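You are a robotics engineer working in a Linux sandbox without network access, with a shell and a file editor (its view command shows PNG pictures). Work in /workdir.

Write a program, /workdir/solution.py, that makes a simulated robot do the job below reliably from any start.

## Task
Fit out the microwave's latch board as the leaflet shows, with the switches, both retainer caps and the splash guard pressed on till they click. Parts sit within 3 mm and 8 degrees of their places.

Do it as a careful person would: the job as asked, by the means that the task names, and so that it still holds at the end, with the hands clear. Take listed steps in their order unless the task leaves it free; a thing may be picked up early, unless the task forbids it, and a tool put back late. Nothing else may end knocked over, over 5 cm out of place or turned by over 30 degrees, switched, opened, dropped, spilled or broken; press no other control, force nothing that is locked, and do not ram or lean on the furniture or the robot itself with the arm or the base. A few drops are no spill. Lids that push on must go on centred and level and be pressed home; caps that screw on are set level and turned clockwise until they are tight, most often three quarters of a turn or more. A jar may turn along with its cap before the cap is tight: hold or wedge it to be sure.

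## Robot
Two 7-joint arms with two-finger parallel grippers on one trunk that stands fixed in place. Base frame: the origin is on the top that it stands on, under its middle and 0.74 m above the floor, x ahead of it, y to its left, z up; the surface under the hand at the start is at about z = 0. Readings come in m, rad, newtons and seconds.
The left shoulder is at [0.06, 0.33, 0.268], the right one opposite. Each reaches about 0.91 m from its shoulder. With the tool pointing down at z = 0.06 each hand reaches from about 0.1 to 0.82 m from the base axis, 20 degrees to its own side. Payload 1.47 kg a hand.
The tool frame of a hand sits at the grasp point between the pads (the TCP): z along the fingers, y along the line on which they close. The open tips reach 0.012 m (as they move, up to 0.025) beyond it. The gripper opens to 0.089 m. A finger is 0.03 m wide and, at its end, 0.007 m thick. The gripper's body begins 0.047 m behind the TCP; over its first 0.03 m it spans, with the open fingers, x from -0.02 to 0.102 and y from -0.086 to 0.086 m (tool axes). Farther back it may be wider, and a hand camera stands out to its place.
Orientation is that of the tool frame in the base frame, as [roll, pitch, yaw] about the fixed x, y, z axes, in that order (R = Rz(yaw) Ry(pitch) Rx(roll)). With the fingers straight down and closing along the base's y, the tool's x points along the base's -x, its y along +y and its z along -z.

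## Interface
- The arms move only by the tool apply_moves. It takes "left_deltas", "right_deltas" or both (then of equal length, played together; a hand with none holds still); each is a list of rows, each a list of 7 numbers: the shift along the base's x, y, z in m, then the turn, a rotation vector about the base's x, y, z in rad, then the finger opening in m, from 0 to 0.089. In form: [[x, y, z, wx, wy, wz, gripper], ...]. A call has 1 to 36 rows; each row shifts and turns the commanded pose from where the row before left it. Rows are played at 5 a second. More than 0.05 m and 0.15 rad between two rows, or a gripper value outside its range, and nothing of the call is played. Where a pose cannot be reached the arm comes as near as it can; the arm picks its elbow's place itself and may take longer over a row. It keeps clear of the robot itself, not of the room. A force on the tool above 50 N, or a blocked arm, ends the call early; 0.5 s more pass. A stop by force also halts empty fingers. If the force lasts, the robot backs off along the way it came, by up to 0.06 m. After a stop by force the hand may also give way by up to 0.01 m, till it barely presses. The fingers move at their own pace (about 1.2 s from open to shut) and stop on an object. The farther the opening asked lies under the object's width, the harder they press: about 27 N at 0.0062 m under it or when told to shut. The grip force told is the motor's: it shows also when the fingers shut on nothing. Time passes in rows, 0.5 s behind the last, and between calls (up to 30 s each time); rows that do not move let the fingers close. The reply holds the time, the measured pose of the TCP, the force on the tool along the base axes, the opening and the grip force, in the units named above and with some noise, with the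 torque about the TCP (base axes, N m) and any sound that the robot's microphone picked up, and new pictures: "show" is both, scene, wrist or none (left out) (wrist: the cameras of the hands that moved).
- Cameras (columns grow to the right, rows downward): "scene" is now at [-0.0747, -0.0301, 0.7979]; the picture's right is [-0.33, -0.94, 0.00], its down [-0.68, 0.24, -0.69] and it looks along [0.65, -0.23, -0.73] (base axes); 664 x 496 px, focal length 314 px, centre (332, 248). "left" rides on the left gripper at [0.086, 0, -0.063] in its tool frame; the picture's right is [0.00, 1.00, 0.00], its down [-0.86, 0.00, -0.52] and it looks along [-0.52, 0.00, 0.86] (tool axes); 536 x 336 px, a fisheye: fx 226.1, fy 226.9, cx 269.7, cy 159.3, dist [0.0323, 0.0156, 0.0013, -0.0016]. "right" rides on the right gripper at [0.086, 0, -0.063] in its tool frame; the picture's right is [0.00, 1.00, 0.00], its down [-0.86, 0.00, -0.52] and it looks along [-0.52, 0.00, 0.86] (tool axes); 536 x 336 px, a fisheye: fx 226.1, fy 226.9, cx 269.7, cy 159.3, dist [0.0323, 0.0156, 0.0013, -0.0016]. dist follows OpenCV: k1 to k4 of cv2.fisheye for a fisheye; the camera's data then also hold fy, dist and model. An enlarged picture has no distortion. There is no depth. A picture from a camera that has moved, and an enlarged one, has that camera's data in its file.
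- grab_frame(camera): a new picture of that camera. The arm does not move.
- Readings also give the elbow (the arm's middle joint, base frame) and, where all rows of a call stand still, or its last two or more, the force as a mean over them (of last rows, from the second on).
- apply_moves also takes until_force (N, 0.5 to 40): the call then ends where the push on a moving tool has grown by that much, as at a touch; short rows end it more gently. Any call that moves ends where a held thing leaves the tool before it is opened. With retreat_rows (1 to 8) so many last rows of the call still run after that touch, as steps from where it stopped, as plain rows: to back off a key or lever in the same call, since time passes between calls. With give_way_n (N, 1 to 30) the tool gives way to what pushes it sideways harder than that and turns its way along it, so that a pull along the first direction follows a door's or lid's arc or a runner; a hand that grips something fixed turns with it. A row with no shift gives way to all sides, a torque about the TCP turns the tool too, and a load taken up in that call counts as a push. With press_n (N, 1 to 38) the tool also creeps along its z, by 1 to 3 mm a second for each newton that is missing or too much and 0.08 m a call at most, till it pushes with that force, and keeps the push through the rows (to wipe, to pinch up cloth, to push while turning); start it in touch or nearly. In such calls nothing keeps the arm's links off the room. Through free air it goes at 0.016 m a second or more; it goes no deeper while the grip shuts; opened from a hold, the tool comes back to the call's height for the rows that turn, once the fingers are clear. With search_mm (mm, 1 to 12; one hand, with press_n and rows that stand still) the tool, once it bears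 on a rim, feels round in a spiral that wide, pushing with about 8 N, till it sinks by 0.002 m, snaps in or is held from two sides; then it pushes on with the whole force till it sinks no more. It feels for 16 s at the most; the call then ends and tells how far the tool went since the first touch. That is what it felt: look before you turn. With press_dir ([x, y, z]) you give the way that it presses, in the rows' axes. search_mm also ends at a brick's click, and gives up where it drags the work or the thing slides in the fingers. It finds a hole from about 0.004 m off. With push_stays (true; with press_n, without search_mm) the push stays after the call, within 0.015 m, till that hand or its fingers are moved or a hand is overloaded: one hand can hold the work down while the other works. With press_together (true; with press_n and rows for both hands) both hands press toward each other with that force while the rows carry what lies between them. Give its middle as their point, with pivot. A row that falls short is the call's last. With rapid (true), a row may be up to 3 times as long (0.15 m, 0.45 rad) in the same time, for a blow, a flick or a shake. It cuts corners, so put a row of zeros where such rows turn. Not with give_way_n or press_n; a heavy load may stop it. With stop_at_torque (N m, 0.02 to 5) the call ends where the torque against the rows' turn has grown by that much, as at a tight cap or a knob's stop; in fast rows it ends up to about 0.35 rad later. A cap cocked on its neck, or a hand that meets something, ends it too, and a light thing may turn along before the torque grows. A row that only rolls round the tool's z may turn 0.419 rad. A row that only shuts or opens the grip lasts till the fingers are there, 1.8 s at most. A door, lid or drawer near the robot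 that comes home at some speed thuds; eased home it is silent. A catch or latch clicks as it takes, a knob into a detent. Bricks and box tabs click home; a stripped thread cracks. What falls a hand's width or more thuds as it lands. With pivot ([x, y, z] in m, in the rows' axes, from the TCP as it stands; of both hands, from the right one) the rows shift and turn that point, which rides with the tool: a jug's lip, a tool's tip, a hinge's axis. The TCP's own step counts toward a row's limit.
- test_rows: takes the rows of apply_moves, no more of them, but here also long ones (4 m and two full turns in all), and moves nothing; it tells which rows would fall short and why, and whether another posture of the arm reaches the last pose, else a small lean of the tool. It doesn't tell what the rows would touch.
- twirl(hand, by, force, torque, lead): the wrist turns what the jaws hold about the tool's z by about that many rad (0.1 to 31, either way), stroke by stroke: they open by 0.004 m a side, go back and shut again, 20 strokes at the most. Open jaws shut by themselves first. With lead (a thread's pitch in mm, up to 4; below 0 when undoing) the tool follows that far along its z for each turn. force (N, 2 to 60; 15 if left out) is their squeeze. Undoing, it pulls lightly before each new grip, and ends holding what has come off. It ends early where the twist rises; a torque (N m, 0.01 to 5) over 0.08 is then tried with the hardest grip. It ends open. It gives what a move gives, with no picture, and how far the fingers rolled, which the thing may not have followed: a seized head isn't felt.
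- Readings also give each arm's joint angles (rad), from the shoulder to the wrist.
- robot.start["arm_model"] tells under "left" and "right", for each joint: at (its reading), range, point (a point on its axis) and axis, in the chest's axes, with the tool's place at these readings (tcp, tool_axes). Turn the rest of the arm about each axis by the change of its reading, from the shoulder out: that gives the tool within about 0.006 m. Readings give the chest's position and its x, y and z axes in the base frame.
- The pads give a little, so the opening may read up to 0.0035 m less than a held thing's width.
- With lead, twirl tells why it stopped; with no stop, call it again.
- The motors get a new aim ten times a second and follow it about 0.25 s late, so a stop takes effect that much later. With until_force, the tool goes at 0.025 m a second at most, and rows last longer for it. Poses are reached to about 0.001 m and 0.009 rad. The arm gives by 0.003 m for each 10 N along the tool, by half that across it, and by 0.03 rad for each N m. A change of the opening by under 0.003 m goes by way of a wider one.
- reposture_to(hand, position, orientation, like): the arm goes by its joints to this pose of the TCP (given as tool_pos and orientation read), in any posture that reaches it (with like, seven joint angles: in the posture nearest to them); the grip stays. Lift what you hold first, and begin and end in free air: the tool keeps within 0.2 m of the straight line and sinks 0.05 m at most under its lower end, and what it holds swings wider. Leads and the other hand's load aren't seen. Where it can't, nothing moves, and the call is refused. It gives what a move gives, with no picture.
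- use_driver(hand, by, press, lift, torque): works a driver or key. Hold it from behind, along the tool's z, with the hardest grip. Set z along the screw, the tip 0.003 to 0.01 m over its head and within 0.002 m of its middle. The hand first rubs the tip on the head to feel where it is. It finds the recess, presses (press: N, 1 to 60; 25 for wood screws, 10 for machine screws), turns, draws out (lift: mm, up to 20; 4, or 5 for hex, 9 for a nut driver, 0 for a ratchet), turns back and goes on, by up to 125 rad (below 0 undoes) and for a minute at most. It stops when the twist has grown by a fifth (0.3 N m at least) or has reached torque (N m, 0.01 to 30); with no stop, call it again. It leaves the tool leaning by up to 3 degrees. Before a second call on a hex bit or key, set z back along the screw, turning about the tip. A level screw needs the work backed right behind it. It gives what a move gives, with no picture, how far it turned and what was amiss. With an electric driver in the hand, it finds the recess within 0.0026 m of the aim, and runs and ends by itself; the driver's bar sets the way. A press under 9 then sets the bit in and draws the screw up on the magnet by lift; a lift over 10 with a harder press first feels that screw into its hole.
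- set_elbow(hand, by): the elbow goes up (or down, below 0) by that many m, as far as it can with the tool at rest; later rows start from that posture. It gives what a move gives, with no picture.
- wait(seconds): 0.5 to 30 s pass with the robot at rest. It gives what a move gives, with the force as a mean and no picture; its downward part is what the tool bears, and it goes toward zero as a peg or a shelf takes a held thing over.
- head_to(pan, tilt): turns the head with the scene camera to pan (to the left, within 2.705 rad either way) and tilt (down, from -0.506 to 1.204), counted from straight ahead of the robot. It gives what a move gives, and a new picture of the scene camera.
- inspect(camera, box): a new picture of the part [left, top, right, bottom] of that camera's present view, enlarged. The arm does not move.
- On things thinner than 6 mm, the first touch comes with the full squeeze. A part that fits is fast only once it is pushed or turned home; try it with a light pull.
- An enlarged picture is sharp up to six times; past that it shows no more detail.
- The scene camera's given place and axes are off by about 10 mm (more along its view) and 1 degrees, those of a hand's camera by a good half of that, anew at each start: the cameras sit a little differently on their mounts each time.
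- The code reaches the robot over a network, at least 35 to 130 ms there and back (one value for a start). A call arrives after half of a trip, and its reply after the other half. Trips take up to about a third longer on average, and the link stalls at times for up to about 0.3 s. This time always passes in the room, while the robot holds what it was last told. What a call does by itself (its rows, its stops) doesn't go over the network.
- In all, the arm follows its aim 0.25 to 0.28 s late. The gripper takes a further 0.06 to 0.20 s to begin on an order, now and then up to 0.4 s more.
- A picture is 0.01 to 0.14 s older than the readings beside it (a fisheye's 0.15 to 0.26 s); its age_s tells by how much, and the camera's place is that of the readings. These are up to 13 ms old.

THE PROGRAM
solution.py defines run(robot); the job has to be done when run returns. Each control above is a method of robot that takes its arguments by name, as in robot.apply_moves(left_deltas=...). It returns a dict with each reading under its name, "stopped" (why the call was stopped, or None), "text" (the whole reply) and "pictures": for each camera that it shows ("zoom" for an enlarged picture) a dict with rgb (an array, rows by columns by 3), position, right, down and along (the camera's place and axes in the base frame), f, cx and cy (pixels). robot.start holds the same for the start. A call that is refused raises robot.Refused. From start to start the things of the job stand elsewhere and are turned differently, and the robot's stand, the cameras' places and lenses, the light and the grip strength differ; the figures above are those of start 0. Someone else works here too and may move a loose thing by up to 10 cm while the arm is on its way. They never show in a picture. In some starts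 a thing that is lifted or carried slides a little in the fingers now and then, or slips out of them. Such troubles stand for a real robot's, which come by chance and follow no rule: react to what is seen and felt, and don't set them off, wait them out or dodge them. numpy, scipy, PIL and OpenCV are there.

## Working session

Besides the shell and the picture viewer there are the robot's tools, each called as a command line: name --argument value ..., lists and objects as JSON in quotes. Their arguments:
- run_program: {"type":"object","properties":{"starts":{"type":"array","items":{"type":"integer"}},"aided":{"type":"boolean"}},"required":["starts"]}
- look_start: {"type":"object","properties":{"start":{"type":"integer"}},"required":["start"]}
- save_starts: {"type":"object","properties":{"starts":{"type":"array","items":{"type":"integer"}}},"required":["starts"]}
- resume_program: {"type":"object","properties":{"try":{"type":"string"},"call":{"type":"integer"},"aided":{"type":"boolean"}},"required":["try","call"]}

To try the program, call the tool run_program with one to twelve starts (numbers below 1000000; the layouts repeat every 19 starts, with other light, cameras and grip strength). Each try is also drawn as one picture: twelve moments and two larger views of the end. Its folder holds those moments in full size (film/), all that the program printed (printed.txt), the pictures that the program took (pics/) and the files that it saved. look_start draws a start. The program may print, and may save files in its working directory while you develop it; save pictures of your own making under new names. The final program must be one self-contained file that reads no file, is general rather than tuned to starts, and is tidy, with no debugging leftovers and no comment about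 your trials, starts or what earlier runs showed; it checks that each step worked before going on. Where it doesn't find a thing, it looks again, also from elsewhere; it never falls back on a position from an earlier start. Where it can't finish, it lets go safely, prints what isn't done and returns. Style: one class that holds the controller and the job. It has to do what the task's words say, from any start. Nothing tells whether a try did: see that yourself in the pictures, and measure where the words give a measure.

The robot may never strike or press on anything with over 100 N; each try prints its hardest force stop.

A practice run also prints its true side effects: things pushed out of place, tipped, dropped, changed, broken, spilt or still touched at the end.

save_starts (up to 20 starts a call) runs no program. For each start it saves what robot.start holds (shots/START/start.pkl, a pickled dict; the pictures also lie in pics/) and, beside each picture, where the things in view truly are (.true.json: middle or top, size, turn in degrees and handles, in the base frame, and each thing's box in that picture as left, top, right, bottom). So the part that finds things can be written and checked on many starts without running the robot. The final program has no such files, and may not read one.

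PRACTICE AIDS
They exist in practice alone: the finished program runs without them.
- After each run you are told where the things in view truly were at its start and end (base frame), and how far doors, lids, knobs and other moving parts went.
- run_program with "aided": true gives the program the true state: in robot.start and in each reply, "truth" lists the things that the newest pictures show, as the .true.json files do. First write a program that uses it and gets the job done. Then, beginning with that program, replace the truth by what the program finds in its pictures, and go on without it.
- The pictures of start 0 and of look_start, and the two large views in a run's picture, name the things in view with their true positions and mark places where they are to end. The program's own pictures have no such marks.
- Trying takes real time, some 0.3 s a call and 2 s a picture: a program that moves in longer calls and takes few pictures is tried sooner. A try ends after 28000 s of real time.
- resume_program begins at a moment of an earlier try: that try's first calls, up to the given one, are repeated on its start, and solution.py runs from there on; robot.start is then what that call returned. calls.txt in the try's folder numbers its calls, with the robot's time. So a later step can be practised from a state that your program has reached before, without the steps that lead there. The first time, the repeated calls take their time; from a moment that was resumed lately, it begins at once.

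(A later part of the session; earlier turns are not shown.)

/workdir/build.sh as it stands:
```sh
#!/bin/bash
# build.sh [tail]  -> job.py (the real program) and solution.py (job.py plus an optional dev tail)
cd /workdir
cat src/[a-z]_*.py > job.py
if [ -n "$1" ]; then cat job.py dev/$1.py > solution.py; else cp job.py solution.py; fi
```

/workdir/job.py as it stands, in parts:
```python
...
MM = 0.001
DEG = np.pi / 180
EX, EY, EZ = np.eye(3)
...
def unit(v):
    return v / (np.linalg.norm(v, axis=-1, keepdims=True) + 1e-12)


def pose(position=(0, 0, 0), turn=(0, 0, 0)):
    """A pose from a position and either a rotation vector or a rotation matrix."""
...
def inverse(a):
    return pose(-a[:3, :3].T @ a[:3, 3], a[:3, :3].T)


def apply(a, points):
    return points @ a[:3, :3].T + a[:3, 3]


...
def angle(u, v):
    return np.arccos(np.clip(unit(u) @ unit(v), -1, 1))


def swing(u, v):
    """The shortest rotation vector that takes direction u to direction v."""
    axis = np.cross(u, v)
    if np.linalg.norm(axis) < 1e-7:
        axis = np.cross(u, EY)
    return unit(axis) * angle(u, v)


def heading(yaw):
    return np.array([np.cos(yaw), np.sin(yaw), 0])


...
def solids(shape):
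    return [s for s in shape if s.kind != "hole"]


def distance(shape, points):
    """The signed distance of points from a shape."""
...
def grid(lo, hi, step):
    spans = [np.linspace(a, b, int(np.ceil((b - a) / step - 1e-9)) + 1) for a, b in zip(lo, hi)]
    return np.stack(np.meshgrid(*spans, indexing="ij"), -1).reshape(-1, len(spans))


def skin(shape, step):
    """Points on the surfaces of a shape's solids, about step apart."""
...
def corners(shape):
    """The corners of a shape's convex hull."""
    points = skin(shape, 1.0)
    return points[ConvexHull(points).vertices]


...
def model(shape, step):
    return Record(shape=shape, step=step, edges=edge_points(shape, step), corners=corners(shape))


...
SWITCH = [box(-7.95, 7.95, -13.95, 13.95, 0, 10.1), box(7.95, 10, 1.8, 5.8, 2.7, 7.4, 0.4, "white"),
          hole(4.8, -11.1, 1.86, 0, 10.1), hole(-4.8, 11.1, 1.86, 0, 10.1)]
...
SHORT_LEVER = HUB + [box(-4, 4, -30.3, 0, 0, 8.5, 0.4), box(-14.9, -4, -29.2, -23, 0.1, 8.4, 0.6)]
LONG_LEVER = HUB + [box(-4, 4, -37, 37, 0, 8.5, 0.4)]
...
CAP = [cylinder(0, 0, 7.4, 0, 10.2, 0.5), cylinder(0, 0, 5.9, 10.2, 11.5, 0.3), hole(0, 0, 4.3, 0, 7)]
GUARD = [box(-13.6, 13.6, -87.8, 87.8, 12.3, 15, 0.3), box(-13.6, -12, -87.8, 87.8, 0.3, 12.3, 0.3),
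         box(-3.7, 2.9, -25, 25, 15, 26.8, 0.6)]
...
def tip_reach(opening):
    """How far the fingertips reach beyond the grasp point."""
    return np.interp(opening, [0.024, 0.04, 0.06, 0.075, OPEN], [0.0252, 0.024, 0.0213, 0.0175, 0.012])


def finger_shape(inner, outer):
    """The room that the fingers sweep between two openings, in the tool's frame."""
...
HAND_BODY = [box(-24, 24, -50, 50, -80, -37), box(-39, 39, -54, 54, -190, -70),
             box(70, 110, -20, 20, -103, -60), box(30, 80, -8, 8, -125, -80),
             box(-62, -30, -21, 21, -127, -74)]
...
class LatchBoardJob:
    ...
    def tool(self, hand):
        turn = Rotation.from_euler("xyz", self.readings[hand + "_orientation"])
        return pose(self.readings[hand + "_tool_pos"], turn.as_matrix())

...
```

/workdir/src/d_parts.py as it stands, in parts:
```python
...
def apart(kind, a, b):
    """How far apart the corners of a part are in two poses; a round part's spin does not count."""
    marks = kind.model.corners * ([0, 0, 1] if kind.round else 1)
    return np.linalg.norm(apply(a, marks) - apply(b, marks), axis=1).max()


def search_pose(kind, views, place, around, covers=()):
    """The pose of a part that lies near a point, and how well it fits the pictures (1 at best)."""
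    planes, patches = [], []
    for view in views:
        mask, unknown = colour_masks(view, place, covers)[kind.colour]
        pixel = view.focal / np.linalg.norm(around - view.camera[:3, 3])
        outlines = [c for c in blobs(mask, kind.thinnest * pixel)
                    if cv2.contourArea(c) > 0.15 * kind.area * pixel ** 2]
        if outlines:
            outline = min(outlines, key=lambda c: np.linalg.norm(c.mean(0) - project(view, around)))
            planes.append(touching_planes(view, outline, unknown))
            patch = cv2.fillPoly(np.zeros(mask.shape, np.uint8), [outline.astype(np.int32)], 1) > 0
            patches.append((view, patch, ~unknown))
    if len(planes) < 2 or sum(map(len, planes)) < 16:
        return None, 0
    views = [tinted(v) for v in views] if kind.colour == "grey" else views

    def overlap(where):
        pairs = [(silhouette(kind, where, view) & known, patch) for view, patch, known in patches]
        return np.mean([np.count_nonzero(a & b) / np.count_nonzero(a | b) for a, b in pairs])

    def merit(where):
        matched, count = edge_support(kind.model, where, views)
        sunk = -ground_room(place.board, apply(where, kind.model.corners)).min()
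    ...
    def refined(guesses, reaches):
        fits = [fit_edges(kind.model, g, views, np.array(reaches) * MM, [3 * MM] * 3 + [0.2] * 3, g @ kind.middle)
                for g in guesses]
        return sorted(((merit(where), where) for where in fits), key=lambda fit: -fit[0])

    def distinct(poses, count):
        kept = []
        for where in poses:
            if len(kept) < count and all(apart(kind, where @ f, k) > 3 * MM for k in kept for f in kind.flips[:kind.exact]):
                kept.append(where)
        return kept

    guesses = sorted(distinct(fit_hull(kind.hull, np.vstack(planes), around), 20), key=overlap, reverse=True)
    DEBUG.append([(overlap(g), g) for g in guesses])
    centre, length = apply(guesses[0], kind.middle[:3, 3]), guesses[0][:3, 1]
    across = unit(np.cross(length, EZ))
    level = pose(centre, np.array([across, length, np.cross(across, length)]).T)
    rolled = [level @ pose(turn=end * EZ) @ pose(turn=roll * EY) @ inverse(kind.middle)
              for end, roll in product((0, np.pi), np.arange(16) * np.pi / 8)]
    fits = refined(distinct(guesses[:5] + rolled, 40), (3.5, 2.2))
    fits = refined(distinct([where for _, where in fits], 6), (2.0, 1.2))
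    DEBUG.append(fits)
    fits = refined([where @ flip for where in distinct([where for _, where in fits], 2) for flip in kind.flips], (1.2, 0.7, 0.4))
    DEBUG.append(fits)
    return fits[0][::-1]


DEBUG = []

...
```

View /tmp/a.png

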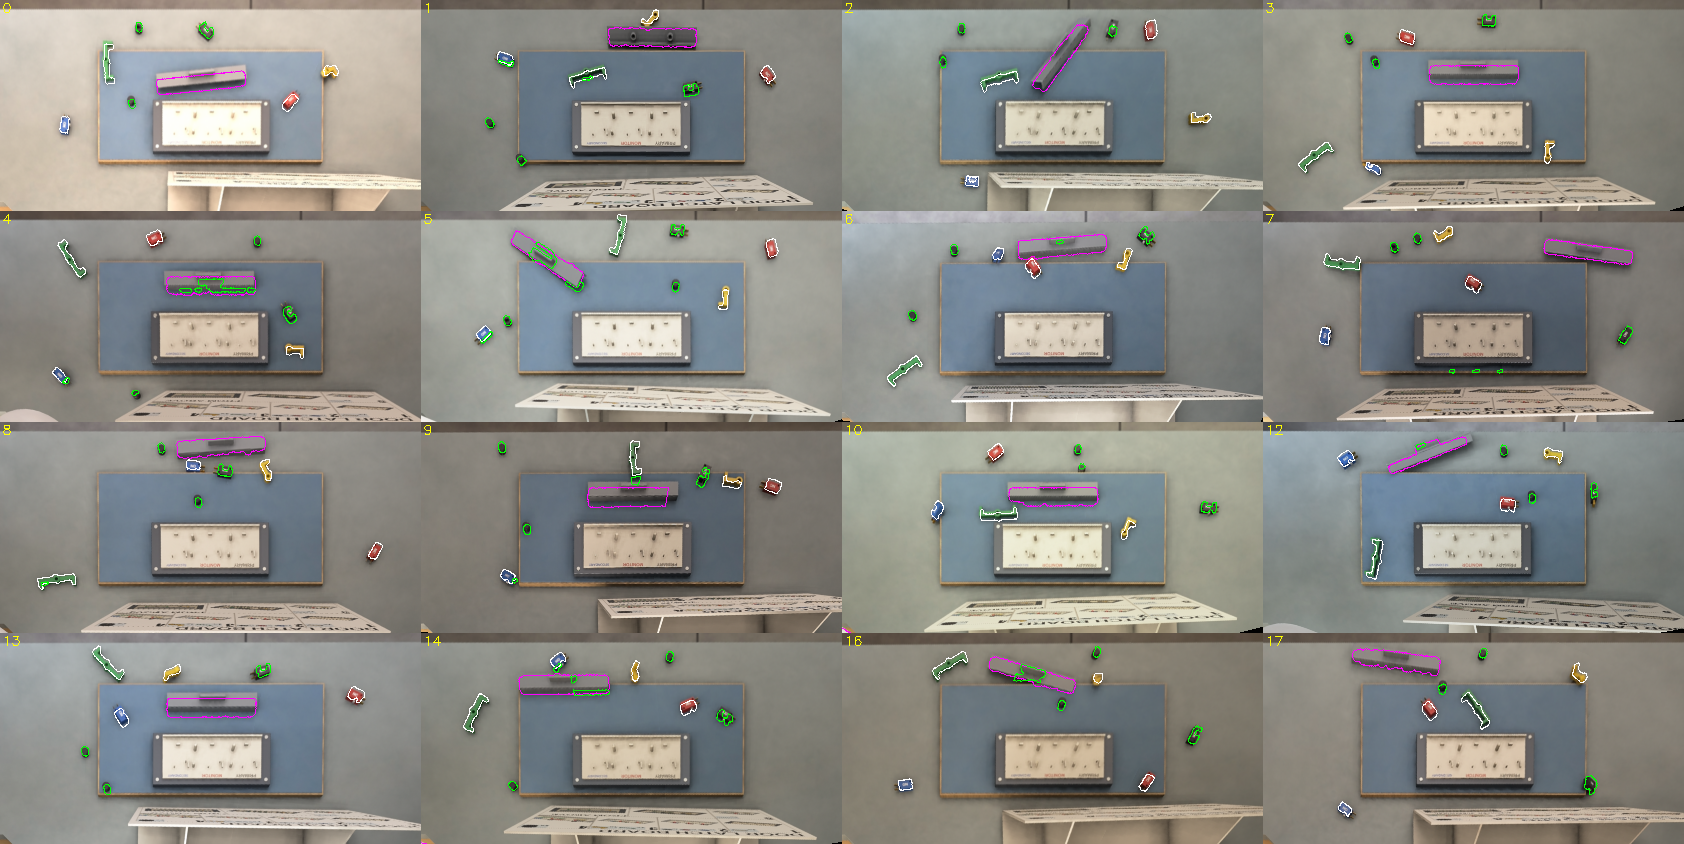

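```bash
cd /workdir && python - <<'E'
p='src/d_parts.py'; s=open(p).read()
a=s.index("DEBUG = []")
s=s[:a].rstrip()+"\n"
s=s.replace("    DEBUG.append([(overlap(g), g) for g in guesses])\n","").replace("    DEBUG.append(fits)\n","")
s=s.replace("    return fits[0][::-1]\n","""    best, where = fits[0]
    rivals = [m for m, other in fits if all(apart(kind, other @ f, where) > 4 * MM for f in kind.same)]
    if kind.round and abs(where[2, 2]) < 0.99:
        across = unit(np.cross(where[:3, 2], EZ))
        where = pose(where[:3, 3], np.array([across, np.cross(where[:3, 2], across), where[:3, 2]]).T)
    return where, best, best - max(rivals, default=0)
""").replace("        return None, 0\n","        return None, 0, 0\n")
s=s.replace('"""The pose of a part that lies near a point, and how well it fits the pictures (1 at best)."""','"""The pose of a part near a point, how well it fits the views (1 at best), and its lead over other poses."""')
s=s.replace("kind.flips[:kind.exact]","kind.alike")
s=s.replace("fits = refined([where @ flip for where in distinct([where for _, where in fits], 2) for flip in kind.flips], (1.2, 0.7, 0.4))","fits = refined([where @ flip for where in distinct([where for _, where in fits], 2) for flip in kind.flips],\n                   (1.2, 0.7, 0.4))")
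open(p,'w').write(s)
E
cat > src/e_grips.py <<'E'


# ---------------------------------------------------------------- the kinds of part and their grips

def pinch(centre, axis, width):
    """Two opposite faces of a part that the pads can hold."""
    return Record(centre=np.array(centre) * MM, axis=np.array(axis, float), width=width * MM)


def grip_on(place, approach, sideways=0.0, depth=0.0):
    """The tool's pose in the part's frame, with the pinch so far off the pad's middle and behind its tip."""
    turn = np.array([np.cross(place.axis, approach), place.axis, approach]).T
    return Record(tool=pose(place.centre, turn) @ pose([-sideways, 0, depth - tip_reach(place.width)]),
                  width=place.width, weakness=0.1 * abs(sideways) / 0.012 + 0.2 * max(0, 1 - depth / 0.006))


def both_ways(places):
    return [Record(**{**vars(p), "axis": sign * p.axis}) for p in places for sign in (1, -1)]


def kind_of(shape, colour, area, pinches, depth, flips=(), alike=0, same=0, is_round=False):
    """A kind of part. It is mounted by its first pinch (a round one by any level pinch), so deep behind the tips.

    Half turns about the flips' axes are easily mistaken: the first ones keep the outline alike, or all the same.
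    """
    body = [s for s in solids(shape) if s.paint == "body"]
    hull = corners(body)
    size = np.linalg.norm(np.ptp(hull, axis=0))
    middle = pose((hull.max(0) + hull.min(0)) / 2)
    turns = [middle @ pose(turn=np.pi * axis) @ inverse(middle) for axis in (0 * EX, *flips)]
    inner = grid(hull.min(0), hull.max(0), MM)
    mounting = [p for p in pinches if p.axis[2] == 0] if is_round else pinches[:1]
    return Record(model=model(shape, 0.7 * MM + size / 75), hull=hull, lumps=[corners([s]) for s in body],
                  points=skin(shape, 2 * MM), size=size, middle=middle, colour=colour, area=area * MM ** 2,
                  thinnest=MM + size / 35, mass=inner[distance(shape, inner) <= 0].mean(0), round=is_round,
                  flips=turns, alike=turns[:alike + 1], same=turns[:same + 1], pinches=both_ways(pinches),
                  mounting=[grip_on(p, -EZ, 0, depth * MM) for p in both_ways(mounting)])


SWITCH_PINCHES = [pinch((1, 2, 5.05), EX, 17.95), pinch((0, 4.4, 5.05), EY, 36.75), pinch((0, 0, 5.05), EZ, 10.1)]
KINDS = {colour: kind_of(SWITCH, colour, 500, SWITCH_PINCHES, 3.0, (EX, EY, EZ), 3)
         for colour in ("black", "red", "blue")}
KINDS["yellow"] = kind_of(SHORT_LEVER, "yellow", 450, [
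    pinch((0, 0, 4.75), EX, 14.1), pinch((0, -11.6, 4.5), EY, 37.35), pinch((0, 0, 4.75), EZ, 9.5),
    pinch((-5.45, -26.1, 4.25), EX, 18.9), pinch((0, -25, 4.25), EZ, 8.5)], 2.7)
KINDS["green"] = kind_of(LONG_LEVER, "green", 1000, [
    pinch((0, 0, 4.75), EX, 14.1), pinch((0, 0, 4.25), EY, 74), pinch((0, 0, 4.75), EZ, 9.5),
    pinch((-5.4, -33, 4.25), EX, 18.8), pinch((-5.4, 33, 4.25), EX, 18.8)], 2.7, (EX,), 1, 1)
KINDS["cap"] = kind_of(CAP, "black", 210, [pinch((0, 0, 5.5), heading(a * DEG), 14.8) for a in range(0, 180, 15)]
                       + [pinch((0, 0, 5.75), EZ, 11.5)], 3.0, (EX,), 1, is_round=True)
KINDS["guard"] = kind_of(GUARD, "grey", 5500, [
    pinch((-0.4, 0, 21), EX, 6.6), pinch((0, 0, 13.65), EX, 27.2), pinch((9, 0, 13.65), EZ, 2.7),
    pinch((-12.8, 0, 5), EX, 1.6), pinch((-0.4, 0, 21), EY, 50)], 4.0, (EZ,))


@lru_cache
def all_grips(name):
    """Every way to hold a kind of part in which the fingers touch nothing but the pinched faces."""
    kind, grips = KINDS[name], []
    for place, turn in product(kind.pinches, np.arange(0, 360, 10) * DEG):
        approach = pose(turn=turn * place.axis)[:3, :3] @ (EX if place.axis[2] else EZ)
        fingers = finger_shape(place.width + 3 * MM, place.width + 8 * MM) + HAND_BODY[:1]
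        near = kind.points[np.abs((kind.points - place.centre) @ place.axis) > place.width / 2 + 0.3 * MM]
        for sideways, depth in product(np.array([0, -7, 7, -12, 12]) * MM, np.array([2.8, 4.5, 7]) * MM):
            grip = grip_on(place, approach, sideways, depth)
            if not len(near) or distance(fingers, apply(inverse(grip.tool), near)).min() > 1.6 * MM:
                grips.append(grip)
    return grips


@lru_cache
def hand_corners(opening_mm):
    return corners(HAND_BODY + finger_shape(opening_mm * MM - 0.006, opening_mm * MM))


@lru_cache
def toppling(name):
    """Directions in a part that may point down as it is let go, the ones that do at rest, and the worst tilt then."""
    kind, count = KINDS[name], np.arange(700) + 0.5
    points, height = kind.model.corners - kind.mass, 1 - 2 * count / len(count)
    downs = np.vstack([-EZ, EX, -EX, np.sqrt(1 - height ** 2)[:, None] * [heading(2.39996 * k) for k in count]
                       + height[:, None] * EZ])
    rests = downs
    for stride in np.geomspace(0.05, 0.004, 120):
        foot = points[(rests @ points.T).argmax(1)]
        rests = unit(rests - stride * unit(foot - rests * (foot * rests).sum(1, keepdims=True)))
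    tilts = np.arccos(np.clip(-rests[:, 2], -1, 1))
    return downs, rests, np.where(downs @ downs.T > np.cos(11 * DEG), tilts, 0).max(1)


def turning_plans(name, where):
    """Pairs of a grip and the part's downward direction at release, those that right it best first."""
    kind, (downs, rests, tilts) = KINDS[name], toppling(name)
    reach = (downs @ kind.model.corners.T).max(1)
    fall = np.arccos(np.clip((downs * rests).sum(1), -1, 1))
    plans = []
    for grip in all_grips(name):
        lean = angle((where @ grip.tool)[:3, 2], -EZ)
        hand = apply(grip.tool, hand_corners(round(grip.width / MM) + 6))
        if lean < STEEPEST_LEAN and apply(where, hand)[:, 2].min() > MM:
            leans = np.arccos(np.clip(downs @ grip.tool[:3, 2], -1, 1))
            costs = np.maximum(tilts, 0.1) + 0.4 * fall + 0.25 * (leans ** 2 + lean ** 2) + grip.weakness
            costs[(leans > STEEPEST_LEAN) | ((downs @ hand.T).max(1) > reach - 0.8 * MM)] = np.inf
            best = costs.argmin()
            if np.isfinite(costs[best]):
                plans.append(Record(cost=costs[best], grip=grip, down=downs[best], rest=rests[best], tilt=tilts[best]))
    return sorted(plans, key=lambda plan: plan.cost)


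STEEPEST_LEAN = 62 * DEG
E
./build.sh; cd dev; cat > t_turn.py <<'E'
from d import *
for name,K in KINDS.items():
    if name in('red','blue'): continue
    t=time.time(); G=all_grips(name); t1=time.time(); D,R,T=toppling(name); print(name,len(G),len(K.points),round(t1-t,1),round(time.time()-t1,1),K.mass*1000)
    S=[]
    for r in R:
        if all(angle(r,s)>.15 for s,_ in S) and not (K.round and any(abs(r[2]-s[2])<.1 for s,_ in S)): S.append((r,(R@r>.985).mean()))
    for r,share in S:
        X=pose(turn=swing(r,-EZ))
        if K.round and abs(X[2,2])<.99:
            across=unit(np.cross(X[:3,2],EZ)); X=pose(X[:3,3],np.array([across,np.cross(X[:3,2],across),X[:3,2]]).T)
        X[2,3]-=apply(X,K.model.corners)[:,2].min(); t=time.time(); P=turning_plans(name,X)
        if not P: print('   rest',r,round(share,2),'NONE'); continue
        p=P[0]; print('   rest',r,f"{share:.2f} tilt {angle(r,-EZ)/DEG:.0f} -> {p.tilt/DEG:.0f} w={p.grip.width*1000:.1f} lean {angle((X@p.grip.tool)[:3,2],-EZ)/DEG:.0f},{angle(p.down,p.grip.tool[:3,2])/DEG:.0f} fall {angle(p.down,p.rest)/DEG:.0f} weak {p.grip.weakness:.2f} n={len(P)} t={time.time()-t:.1f}")
E
python t_turn.py
```

```text
black 3240 620 0.5 0.0 [-0.    0.    5.05]
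   rest [ 0.  0. -1.] 0.25 tilt 0 -> 0 w=17.9 lean 0,0 fall 0 weak 0.11 n=44 t=0.3
   rest [ 0.99 -0.13 -0.  ] 0.10 tilt 90 -> 7 w=36.8 lean 50,7 fall 36 weak 0.15 n=219 t=0.3
   rest [-1.  0.  0.] 0.14 tilt 90 -> 4 w=36.8 lean 50,5 fall 35 weak 0.15 n=174 t=0.3
   rest [0. 0. 1.] 0.25 tilt 180 -> 133 w=36.8 lean 0,62 fall 15 weak 0.21 n=40 t=0.3
   rest [0.25 0.   0.97] 0.02 tilt 165 -> 131 w=36.8 lean 55,8 fall 13 weak 0.15 n=66 t=0.3
   rest [-0.33  0.    0.94] 0.01 tilt 161 -> 90 w=36.8 lean 51,5 fall 15 weak 0.15 n=80 t=0.2
   rest [0.54 0.   0.84] 0.01 tilt 147 -> 90 w=36.8 lean 7,50 fall 7 weak 0.11 n=103 t=0.2
   rest [-0.58  0.    0.82] 0.01 tilt 145 -> 90 w=36.8 lean 55,0 fall 0 weak 0.10 n=118 t=0.2
   rest [-0.73 -0.    0.68] 0.01 tilt 133 -> 90 w=36.8 lean 13,15 fall 15 weak 0.11 n=131 t=0.2
   rest [ 0.7  -0.    0.71] 0.04 tilt 136 -> 90 w=36.8 lean 6,37 fall 9 weak 0.11 n=126 t=0.2
   rest [ 0.4  -0.    0.92] 0.01 tilt 157 -> 90 w=36.8 lean 57,7 fall 6 weak 0.15 n=84 t=0.1
   rest [-0.91  0.    0.42] 0.01 tilt 115 -> 48 w=36.8 lean 5,62 fall 28 weak 0.15 n=126 t=0.2
   rest [-0.96  0.    0.27] 0.01 tilt 106 -> 3 w=10.1 lean 42,46 fall 44 weak 0.21 n=156 t=0.2
   rest [ 0.   -0.46  0.89] 0.00 tilt 153 -> 90 w=17.9 lean 23,34 fall 6 weak 0.05 n=191 t=0.2
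   rest [-0. -1.  0.] 0.05 tilt 90 -> 0 w=17.9 lean 30,21 fall 41 weak 0.00 n=470 t=0.2
   rest [-0.  1.  0.] 0.01 tilt 90 -> 0 w=17.9 lean 30,20 fall 40 weak 0.00 n=613 t=0.2
   rest [ 0.81 -0.   -0.59] 0.03 tilt 54 -> 0 w=36.8 lean 14,10 fall 30 weak 0.05 n=134 t=0.3
   rest [ 0.22  0.   -0.98] 0.02 tilt 13 -> 0 w=36.8 lean 3,5 fall 15 weak 0.05 n=62 t=0.2
   rest [-0.37 -0.   -0.93] 0.01 tilt 22 -> 0 w=36.8 lean 12,5 fall 7 weak 0.11 n=86 t=0.1
   rest [-0.9   0.   -0.43] 0.01 tilt 64 -> 4 w=36.8 lean 14,15 fall 35 weak 0.11 n=129 t=0.2
   rest [-0.   -0.61 -0.79] 0.00 tilt 38 -> 0 w=17.9 lean 18,7 fall 13 weak 0.05 n=215 t=0.2
   rest [-0.57 -0.   -0.82] 0.01 tilt 35 -> 0 w=36.8 lean 15,8 fall 12 weak 0.11 n=118 t=0.2
   rest [-0.98  0.   -0.21] 0.01 tilt 78 -> 4 w=36.8 lean 2,45 fall 35 weak 0.10 n=172 t=0.2
   rest [-0.   -0.25 -0.97] 0.00 tilt 14 -> 0 w=17.9 lean 4,6 fall 9 weak 0.05 n=122 t=0.2
   rest [ 0.68  0.   -0.73] 0.04 tilt 43 -> 0 w=36.8 lean 13,8 fall 25 weak 0.05 n=129 t=0.2
   rest [-0.77  0.   -0.64] 0.01 tilt 50 -> 0 w=36.8 lean 20,7 fall 23 weak 0.11 n=148 t=0.2
   rest [ 0.43 -0.   -0.9 ] 0.01 tilt 25 -> 0 w=36.8 lean 15,3 fall 8 weak 0.11 n=90 t=0.1
   rest [-0.15  0.   -0.99] 0.24 tilt 9 -> 0 w=36.8 lean 9,0 fall 0 weak 0.11 n=52 t=0.1
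yellow 4072 630 2.1 0.0 [ -1.54 -11.7    4.27]
   rest [-0. -0. -1.] 0.26 tilt 0 -> 0 w=14.1 lean 0,0 fall 0 weak 0.11 n=32 t=0.3
   rest [ 1.  -0.1  0. ] 0.15 tilt 90 -> 3 w=9.5 lean 4,61 fall 45 weak 0.05 n=76 t=0.2
   rest [-0.95  0.31 -0.  ] 0.14 tilt 90 -> 0 w=8.5 lean 12,51 fall 39 weak 0.00 n=263 t=0.2
   rest [-0.01 -0.04  1.  ] 0.25 tilt 177 -> 90 w=14.1 lean 28,58 fall 7 weak 0.21 n=14 t=0.2
   rest [ 0.22 -0.05  0.97] 0.01 tilt 167 -> 117 w=37.4 lean 4,59 fall 21 weak 0.21 n=6 t=0.2
   rest [ 0.38 -0.07  0.92] 0.01 tilt 157 -> 90 w=37.4 lean 5,58 fall 13 weak 0.21 n=10 t=0.2
   rest [ 0.62 -0.09  0.78] 0.01 tilt 141 -> 90 w=37.4 lean 6,38 fall 13 weak 0.21 n=16 t=0.2
   rest [-0.31  0.06  0.95] 0.01 tilt 161 -> 90 w=37.4 lean 62,11 fall 10 weak 0.15 n=43 t=0.2
   rest [ 0.79 -0.1   0.6 ] 0.01 tilt 127 -> 90 w=37.4 lean 6,28 fall 13 weak 0.21 n=12 t=0.3
   rest [-0.58  0.16  0.8 ] 0.00 tilt 143 -> 90 w=37.4 lean 10,47 fall 10 weak 0.17 n=32 t=0.3
   rest [ 0.89 -0.1   0.45] 0.01 tilt 117 -> 90 w=37.4 lean 7,18 fall 13 weak 0.17 n=6 t=0.2
   rest [-0.72  0.21  0.67] 0.01 tilt 132 -> 2 w=8.5 lean 42,48 fall 42 weak 0.11 n=60 t=0.2
   rest [ 0.97 -0.1   0.21] 0.02 tilt 102 -> 3 w=9.5 lean 13,61 fall 45 weak 0.11 n=14 t=0.2
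   rest [-0.9   0.28  0.33] 0.00 tilt 109 -> 0 w=8.5 lean 23,51 fall 39 weak 0.00 n=144 t=0.2
   rest [-0.84  0.25  0.49] 0.01 tilt 119 -> 0 w=8.5 lean 29,51 fall 44 weak 0.00 n=122 t=0.2
   rest [ 0.2   0.98 -0.  ] 0.01 tilt 90 -> 0 w=18.9 lean 32,38 fall 22 weak 0.00 n=743 t=0.3
   rest [-0. -1. -0.] 0.03 tilt 90 -> 0 w=14.1 lean 30,36 fall 24 weak 0.00 n=680 t=0.3
   rest [ 0.98  0.2  -0.  ] 0.00 tilt 90 -> 0 w=8.5 lean 8,52 fall 44 weak 0.00 n=224 t=0.2
   rest [-0.62  0.2  -0.76] 0.01 tilt 41 -> 0 w=37.4 lean 11,17 fall 23 weak 0.11 n=18 t=0.2
   rest [ 0.97 -0.1  -0.23] 0.02 tilt 77 -> 12 w=9.5 lean 14,57 fall 38 weak 0.21 n=12 t=0.2
   rest [-0.78  0.25 -0.57] 0.01 tilt 55 -> 0 w=37.4 lean 15,15 fall 35 weak 0.21 n=71 t=0.2
   rest [-0.33  0.1  -0.94] 0.02 tilt 20 -> 0 w=37.4 lean 6,8 fall 12 weak 0.11 n=20 t=0.2
   rest [ 0.33 -0.03 -0.94] 0.02 tilt 19 -> 0 w=37.4 lean 2,6 fall 15 weak 0.11 n=32 t=0.2
   rest [-0.86  0.28 -0.42] 0.01 tilt 65 -> 0 w=8.5 lean 25,51 fall 44 weak 0.00 n=130 t=0.2
   rest [-0.93  0.3  -0.23] 0.01 tilt 77 -> 0 w=8.5 lean 18,51 fall 39 weak 0.00 n=177 t=0.2
   rest [ 0.61 -0.06 -0.79] 0.01 tilt 38 -> 0 w=37.4 lean 38,0 fall 0 weak 0.21 n=30 t=0.2
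   rest [ 0.8  -0.08 -0.6 ] 0.01 tilt 53 -> 0 w=37.4 lean 5,20 fall 30 weak 0.17 n=22 t=0.2
   rest [ 0.88 -0.08 -0.47] 0.01 tilt 62 -> 0 w=37.4 lean 5,45 fall 15 weak 0.21 n=20 t=0.2
   rest [-0.18  0.05 -0.98] 0.02 tilt 11 -> 0 w=37.4 lean 3,2 fall 12 weak 0.11 n=18 t=0.2
green 4208 1114 1.8 0.0 [-1.91  0.    4.1 ]
   rest [-0. -0. -1.] 0.30 tilt 0 -> 0 w=14.1 lean 0,0 fall 0 weak 0.11 n=46 t=0.2
   rest [1. 0. 0.] 0.16 tilt 90 -> 0 w=9.5 lean 0,49 fall 51 weak 0.05 n=150 t=0.3
   rest [-1. -0. -0.] 0.07 tilt 90 -> 3 w=74.0 lean 40,22 fall 28 weak 0.11 n=478 t=0.3
   rest [0. 0. 1.] 0.28 tilt 180 -> 0 w=18.8 lean 60,48 fall 72 weak 0.21 n=106 t=0.2
   rest [-0.22  0.    0.98] 0.02 tilt 168 -> 90 w=74.0 lean 58,20 fall 0 weak 0.15 n=74 t=0.2
   rest [-0.37 -0.    0.93] 0.03 tilt 158 -> 90 w=74.0 lean 18,50 fall 0 weak 0.11 n=140 t=0.2
   rest [-0.58 -0.    0.82] 0.02 tilt 145 -> 90 w=74.0 lean 25,30 fall 0 weak 0.05 n=188 t=0.3
   rest [-0.7  -0.    0.72] 0.02 tilt 136 -> 35 w=74.0 lean 26,62 fall 27 weak 0.17 n=202 t=0.2
   rest [-0.85 -0.    0.53] 0.02 tilt 122 -> 4 w=9.5 lean 33,57 fall 36 weak 0.11 n=313 t=0.2
   rest [-0.95  0.    0.32] 0.02 tilt 109 -> 4 w=9.5 lean 21,57 fall 36 weak 0.00 n=417 t=0.3
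   rest [-0.99  0.    0.16] 0.08 tilt 99 -> 4 w=9.5 lean 13,57 fall 36 weak 0.00 n=461 t=0.3
   rest [ 0.16 -0.03  0.99] 0.27 tilt 171 -> 0 w=18.8 lean 59,48 fall 72 weak 0.21 n=43 t=0.2
   rest [ 0. -1.  0.] 0.01 tilt 90 -> 0 w=18.8 lean 40,37 fall 13 weak 0.00 n=843 t=0.3
   rest [-0.  1. -0.] 0.01 tilt 90 -> 0 w=18.8 lean 40,34 fall 16 weak 0.00 n=843 t=0.3
   rest [-0.91  0.   -0.4 ] 0.02 tilt 66 -> 3 w=74.0 lean 26,13 fall 28 weak 0.05 n=384 t=0.4
   rest [-0.97  0.   -0.23] 0.02 tilt 77 -> 3 w=74.0 lean 37,13 fall 28 weak 0.05 n=434 t=0.3
   rest [ 0.31 -0.03 -0.95] 0.00 tilt 18 -> 0 w=74.0 lean 8,3 fall 8 weak 0.17 n=22 t=0.2
   rest [-0.74  0.   -0.67] 0.02 tilt 48 -> 3 w=74.0 lean 18,5 fall 28 weak 0.00 n=261 t=0.2
   rest [-0.61 -0.   -0.79] 0.02 tilt 38 -> 0 w=74.0 lean 18,4 fall 23 weak 0.00 n=195 t=0.2
   rest [ 0.16 -0.01 -0.99] 0.29 tilt 9 -> 0 w=74.0 lean 1,3 fall 8 weak 0.11 n=18 t=0.2
   rest [-0.84  0.   -0.54] 0.02 tilt 58 -> 3 w=74.0 lean 28,5 fall 28 weak 0.00 n=323 t=0.2
   rest [-0.48  0.   -0.87] 0.03 tilt 29 -> 0 w=74.0 lean 19,2 fall 12 weak 0.05 n=171 t=0.2
   rest [-0.29 -0.   -0.96] 0.03 tilt 17 -> 0 w=14.1 lean 17,0 fall 0 weak 0.11 n=105 t=0.2
cap 14040 217 1.5 0.0 [-0.    0.    5.11]
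   rest [-0. -0. -1.] 0.21 tilt 0 -> 0 w=14.8 lean 0,0 fall 0 weak 0.11 n=410 t=0.8
   rest [1. 0. 0.] 0.00 tilt 90 -> 0 w=14.8 lean 40,10 fall 40 weak 0.21 n=154 t=0.6
   rest [ 0. -0.  1.] 0.21 tilt 180 -> 90 w=14.8 lean 60,6 fall 26 weak 0.15 n=511 t=0.7
guard 1368 5006 26.0 0.0 [-1.26  0.   13.71]
   rest [ 0.  0. -1.] 0.09 tilt 0 -> 0 w=27.2 lean 0,0 fall 0 weak 0.00 n=300 t=0.2
   rest [ 1.  0. -0.] 0.05 tilt 90 -> 5 w=50.0 lean 20,62 fall 13 weak 0.21 n=14 t=0.1
   rest [-1. -0.  0.] 0.09 tilt 90 -> 6 w=50.0 lean 20,58 fall 12 weak 0.21 n=52 t=0.1
   rest [-0.  0.  1.] 0.11 tilt 180 -> 22 w=27.2 lean 60,61 fall 60 weak 0.06 n=294 t=0.1
   rest [-0.21  0.    0.98] 0.03 tilt 168 -> 22 w=27.2 lean 61,61 fall 60 weak 0.10 n=210 t=0.1
   rest [-0.47  0.    0.88] 0.02 tilt 152 -> 26 w=1.6 lean 56,62 fall 68 weak 0.15 n=68 t=0.1
   rest [ 0.26 -0.    0.97] 0.03 tilt 165 -> 22 w=27.2 lean 61,61 fall 60 weak 0.10 n=158 t=0.1
   rest [ 0.48 -0.    0.88] 0.02 tilt 152 -> 26 w=1.6 lean 55,62 fall 68 weak 0.15 n=68 t=0.1
   rest [-0.74  0.    0.67] 0.10 tilt 132 -> 4 w=2.7 lean 55,59 fall 41 weak 0.21 n=36 t=0.1
   rest [ 0.63 -0.    0.78] 0.09 tilt 141 -> 26 w=1.6 lean 60,62 fall 68 weak 0.15 n=68 t=0.1
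   rest [-0.62 -0.    0.79] 0.03 tilt 142 -> 4 w=2.7 lean 62,59 fall 41 weak 0.21 n=78 t=0.1
   rest [ 0.74 -0.    0.68] 0.10 tilt 133 -> 30 w=1.6 lean 59,62 fall 78 weak 0.15 n=64 t=0.1
   rest [-0.86 -0.    0.51] 0.11 tilt 121 -> 4 w=2.7 lean 49,59 fall 41 weak 0.21 n=36 t=0.1
   rest [0.85 0.   0.53] 0.04 tilt 122 -> 130 w=1.6 lean 58,40 fall 10 weak 0.05 n=48 t=0.1
   rest [ 0.92 -0.    0.4 ] 0.04 NONE
   rest [-0.93 -0.    0.37] 0.04 tilt 112 -> 4 w=2.7 lean 44,59 fall 41 weak 0.21 n=36 t=0.1
   rest [ 0.97 -0.    0.24] 0.04 tilt 104 -> 55 w=50.0 lean 14,38 fall 3 weak 0.15 n=4 t=0.1
   rest [-0.98  0.    0.18] 0.04 tilt 100 -> 4 w=2.7 lean 41,59 fall 41 weak 0.21 n=42 t=0.1
   rest [ 0.43 -0.   -0.9 ] 0.07 tilt 25 -> 0 w=50.0 lean 25,0 fall 0 weak 0.05 n=98 t=0.1
   rest [ 0.95 -0.   -0.31] 0.04 tilt 72 -> 5 w=50.0 lean 22,42 fall 8 weak 0.21 n=20 t=0.1
   rest [ 0.99 -0.   -0.16] 0.05 tilt 81 -> 5 w=50.0 lean 21,52 fall 8 weak 0.21 n=18 t=0.1
   rest [ 0.72  0.   -0.69] 0.08 tilt 46 -> 0 w=50.0 lean 46,0 fall 0 weak 0.05 n=68 t=0.1
   rest [ 0.82 -0.   -0.58] 0.08 tilt 55 -> 0 w=50.0 lean 55,0 fall 0 weak 0.05 n=52 t=0.1
   rest [-0.98  0.   -0.21] 0.03 tilt 78 -> 0 w=50.0 lean 28,50 fall 0 weak 0.21 n=58 t=0.1
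   rest [-0.85 -0.   -0.53] 0.03 tilt 58 -> 0 w=50.0 lean 58,0 fall 0 weak 0.05 n=93 t=0.1
   rest [-0.27  0.   -0.96] 0.03 tilt 16 -> 0 w=27.2 lean 16,0 fall 0 weak 0.00 n=253 t=0.2
   rest [-0.49  0.   -0.87] 0.03 tilt 29 -> 0 w=27.2 lean 29,0 fall 0 weak 0.00 n=205 t=0.1
   rest [-0.75 -0.   -0.66] 0.03 tilt 49 -> 0 w=50.0 lean 49,0 fall 0 weak 0.05 n=109 t=0.1
   rest [-0.64  0.   -0.77] 0.03 tilt 40 -> 0 w=50.0 lean 40,0 fall 0 weak 0.05 n=139 t=0.1
   rest [-0.93  0.   -0.38] 0.03 tilt 68 -> 0 w=50.0 lean 38,30 fall 0 weak 0.21 n=60 t=0.1
   rest [ 0.57  0.   -0.82] 0.07 tilt 34 -> 0 w=50.0 lean 34,0 fall 0 weak 0.05 n=84 t=0.1
   rest [ 0.2   0.   -0.98] 0.02 tilt 12 -> 0 w=27.2 lean 12,0 fall 0 weak 0.00 n=234 t=0.1
```

```bash
cd /workdir && python - <<'E'
p='src/e_grips.py'; s=open(p).read()
a=s.index("@lru_cache\ndef all_grips")
s=s[:a]+'''@lru_cache
def all_grips(name):
    grips = []
    for place, turn in product(KINDS[name].pinches, np.arange(0, 360, 10) * DEG):
        approach = pose(turn=turn * place.axis)[:3, :3] @ (EX if place.axis[2] else EZ)
        grips += [grip_on(place, approach, sideways * MM, depth * MM)
                  for sideways, depth in product((0, -7, 7, -12, 12), (2.8, 4.5, 7))]
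    return grips


def grip_fits(kind, grip):
    """Whether the hand touches nothing of the part but the pinched faces."""
    points = apply(inverse(grip.tool), kind.points)
    hand = finger_shape(grip.width, grip.width + 6 * MM) + HAND_BODY[:1]
    beside = np.abs(points[:, 1]) > grip.width / 2 + 0.3 * MM
    return (distance(hand, points[beside]) > 1.6 * MM).all() and (distance(HAND_BODY, points) > 0.01).all()


@lru_cache
def hand_corners(opening_mm):
    return corners(HAND_BODY + finger_shape(opening_mm * MM - 0.006, opening_mm * MM))


@lru_cache
def toppling(name):
    """The directions in a part that point down when it stands on an edge or a face.

    With each comes the direction that points down once it has toppled, and the worst tilt that may be left.
    """
    points = KINDS[name].model.corners - KINDS[name].mass
    hull, downs = ConvexHull(points), [-EZ]
    normals = hull.equations[:, :3]
    arcs = [np.linspace(a, b, int(angle(a, b) / 0.06) + 2) for a, near in zip(normals, hull.neighbors) for b in normals[near]]
    for down in unit(np.vstack([normals, *arcs])):
        if (np.array(downs) @ down).max() < np.cos(3 * DEG):
            downs.append(down)
    downs = np.array(downs)
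    near = downs @ downs.T > np.cos(11 * DEG)
    lower = np.where(near, (downs @ points.T).max(1), np.inf).argmin(1)
    for _ in range(6):
        lower = lower[lower]
    return downs, downs[lower], np.where(near, np.arccos(np.clip(-downs[lower, 2], -1, 1)), 0).max(1)


def turning_plans(name, where):
    """Pairs of a grip and the part's downward direction at release, those that right it best first."""
    kind, (downs, rests, tilts) = KINDS[name], toppling(name)
    reach = (downs @ kind.model.corners.T).max(1)
    fall = np.arccos(np.clip((downs * rests).sum(1), -1, 1))
    plans = []
    for grip in all_grips(name):
        lean = np.arccos(np.clip(-where[2, :3] @ grip.tool[:3, 2], -1, 1))
        hand = apply(grip.tool, hand_corners(round(grip.width / MM) + 6)) if lean < STEEPEST_LEAN else None
        if hand is not None and apply(where, hand)[:, 2].min() > MM:
            leans = np.arccos(np.clip(downs @ grip.tool[:3, 2], -1, 1))
            costs = (tilts + 0.7 * fall ** 2 + 0.25 * (leans ** 2 + lean ** 2) + grip.weakness
                     + 0.5 * np.abs(downs @ grip.tool[:3, 1]))
            costs[(leans > STEEPEST_LEAN) | ((downs @ hand.T).max(1) > reach - 0.8 * MM)] = np.inf
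            best = costs.argmin()
            if np.isfinite(costs[best]):
                plans.append(Record(cost=costs[best], grip=grip, down=downs[best], rest=rests[best], tilt=tilts[best]))
    return sorted(plans, key=lambda plan: plan.cost)


STEEPEST_LEAN = 62 * DEG
'''
s=s.replace("range(0, 180, 15)","range(0, 180, 20)").replace("points=skin(shape, 2 * MM)","points=skin(shape, 1.5 * MM + size / 100)")
open(p,'w').write(s)
p='dev/t_turn.py'; s=open(p).read()
s=s.replace("P=turning_plans(name,X)","P=[p for p in turning_plans(name,X) if grip_fits(K,p.grip)]").replace("len(G),","len(G),len(D),").replace(" weak "," side {abs(p.down@p.grip.tool[:3,1]):.2f} weak ")
open(p,'w').write(s)
E
./build.sh; cd dev; python t_turn.py
```

```text
black 3240 372 730 0.5 0.2 [-0.    0.    5.05]
   rest [-0. -0. -1.] 0.28 tilt 0 -> 0 w=17.9 lean 0,0 fall 0 side 0.00 weak 0.11 n=44 t=0.2
   rest [-0. -1. -0.] 0.06 tilt 90 -> 0 w=17.9 lean 40,23 fall 27 side 0.00 weak 0.05 n=470 t=0.9
   rest [-1. -0.  0.] 0.18 tilt 90 -> 0 w=36.8 lean 60,0 fall 30 side 0.00 weak 0.10 n=174 t=0.3
   rest [0. 0. 1.] 0.28 tilt 180 -> 180 w=17.9 lean 0,0 fall 0 side 0.00 weak 0.11 n=44 t=0.1
   rest [ 0.99 -0.13  0.  ] 0.19 tilt 90 -> 0 w=36.8 lean 60,4 fall 26 side 0.00 weak 0.15 n=218 t=0.3
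   rest [-0.  1. -0.] 0.01 tilt 90 -> 0 w=17.9 lean 40,19 fall 31 side 0.00 weak 0.00 n=612 t=0.9
yellow 5400 577 672 0.5 0.2 [ -1.54 -11.7    4.27]
   rest [-0. -0. -1.] 0.35 tilt 0 -> 0 w=14.1 lean 0,0 fall 0 side 0.00 weak 0.11 n=32 t=0.1
   rest [ 0.   -0.04  1.  ] 0.34 tilt 178 -> 90 w=14.1 lean 28,60 fall 0 side 0.00 weak 0.21 n=14 t=0.1
   rest [ 0.99 -0.1   0.  ] 0.14 tilt 90 -> 0 w=8.5 lean 4,61 fall 43 side 0.73 weak 0.17 n=76 t=0.2
   rest [ 0. -1.  0.] 0.03 tilt 90 -> 0 w=14.1 lean 30,33 fall 27 side 0.00 weak 0.00 n=680 t=1.1
   rest [-0.95  0.31 -0.  ] 0.14 tilt 90 -> 0 w=8.5 lean 22,53 fall 39 side 0.78 weak 0.00 n=259 t=0.5
green 5400 359 880 0.5 0.2 [-1.91  0.    4.1 ]
   rest [-0. -0. -1.] 0.32 tilt 0 -> 0 w=14.1 lean 0,0 fall 0 side 0.00 weak 0.11 n=48 t=0.2
   rest [-0.01 -0.03  1.  ] 0.33 tilt 178 -> 0 w=18.8 lean 58,57 fall 63 side 0.00 weak 0.15 n=76 t=0.2
   rest [ 1.   -0.08  0.  ] 0.18 tilt 90 -> 0 w=9.5 lean 45,59 fall 43 side 0.73 weak 0.15 n=70 t=0.2
   rest [-1.  0.  0.] 0.13 tilt 90 -> 0 w=74.0 lean 40,22 fall 28 side 0.00 weak 0.05 n=478 t=0.9
   rest [ 0. -1.  0.] 0.02 tilt 90 -> 0 w=18.8 lean 40,37 fall 13 side 0.00 weak 0.00 n=843 t=2.0
   rest [-0.  1.  0.] 0.02 tilt 90 -> 0 w=18.8 lean 40,37 fall 13 side 0.00 weak 0.00 n=843 t=1.9
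cap 10800 809 253 0.9 0.6 [-0.    0.    5.11]
   rest [-0. -0. -1.] 0.24 tilt 0 -> 0 w=14.8 lean 0,0 fall 0 side 0.00 weak 0.11 n=308 t=0.5
   rest [ 0.98 -0.2   0.  ] 0.03 tilt 90 -> 0 w=14.8 lean 0,60 fall 30 side 0.10 weak 0.15 n=154 t=0.4
   rest [ 0. -0.  1.] 0.27 tilt 180 -> 90 w=14.8 lean 60,8 fall 23 side 0.02 weak 0.21 n=432 t=0.8
guard 5400 372 2070 0.6 0.2 [-1.26  0.   13.71]
   rest [-0. -0. -1.] 0.14 tilt 0 -> 0 w=27.2 lean 0,0 fall 0 side 0.00 weak 0.00 n=290 t=2.8
   rest [ 0.82  0.   -0.58] 0.15 tilt 55 -> 0 w=50.0 lean 25,27 fall 3 side 0.01 weak 0.21 n=49 t=1.5
   rest [-1.  0.  0.] 0.13 tilt 90 -> 0 w=50.0 lean 10,59 fall 21 side 0.00 weak 0.10 n=52 t=1.6
   rest [-0.77 -0.    0.64] 0.11 tilt 130 -> 0 w=2.7 lean 40,57 fall 33 side 0.84 weak 0.11 n=36 t=0.7
   rest [-0.  0.  1.] 0.19 tilt 180 -> 0 w=1.6 lean 60,60 fall 60 side 0.00 weak 0.15 n=280 t=2.1
   rest [1. 0. 0.] 0.10 tilt 90 -> 16 w=50.0 lean 20,57 fall 13 side 0.04 weak 0.21 n=14 t=0.8
   rest [ 0.74 -0.    0.67] 0.09 tilt 132 -> 130 w=1.6 lean 48,23 fall 27 side 0.39 weak 0.05 n=64 t=1.2
   rest [ 0.28  0.   -0.96] 0.09 tilt 16 -> 0 w=27.2 lean 16,0 fall 0 side 0.00 weak 0.00 n=175 t=2.6
```

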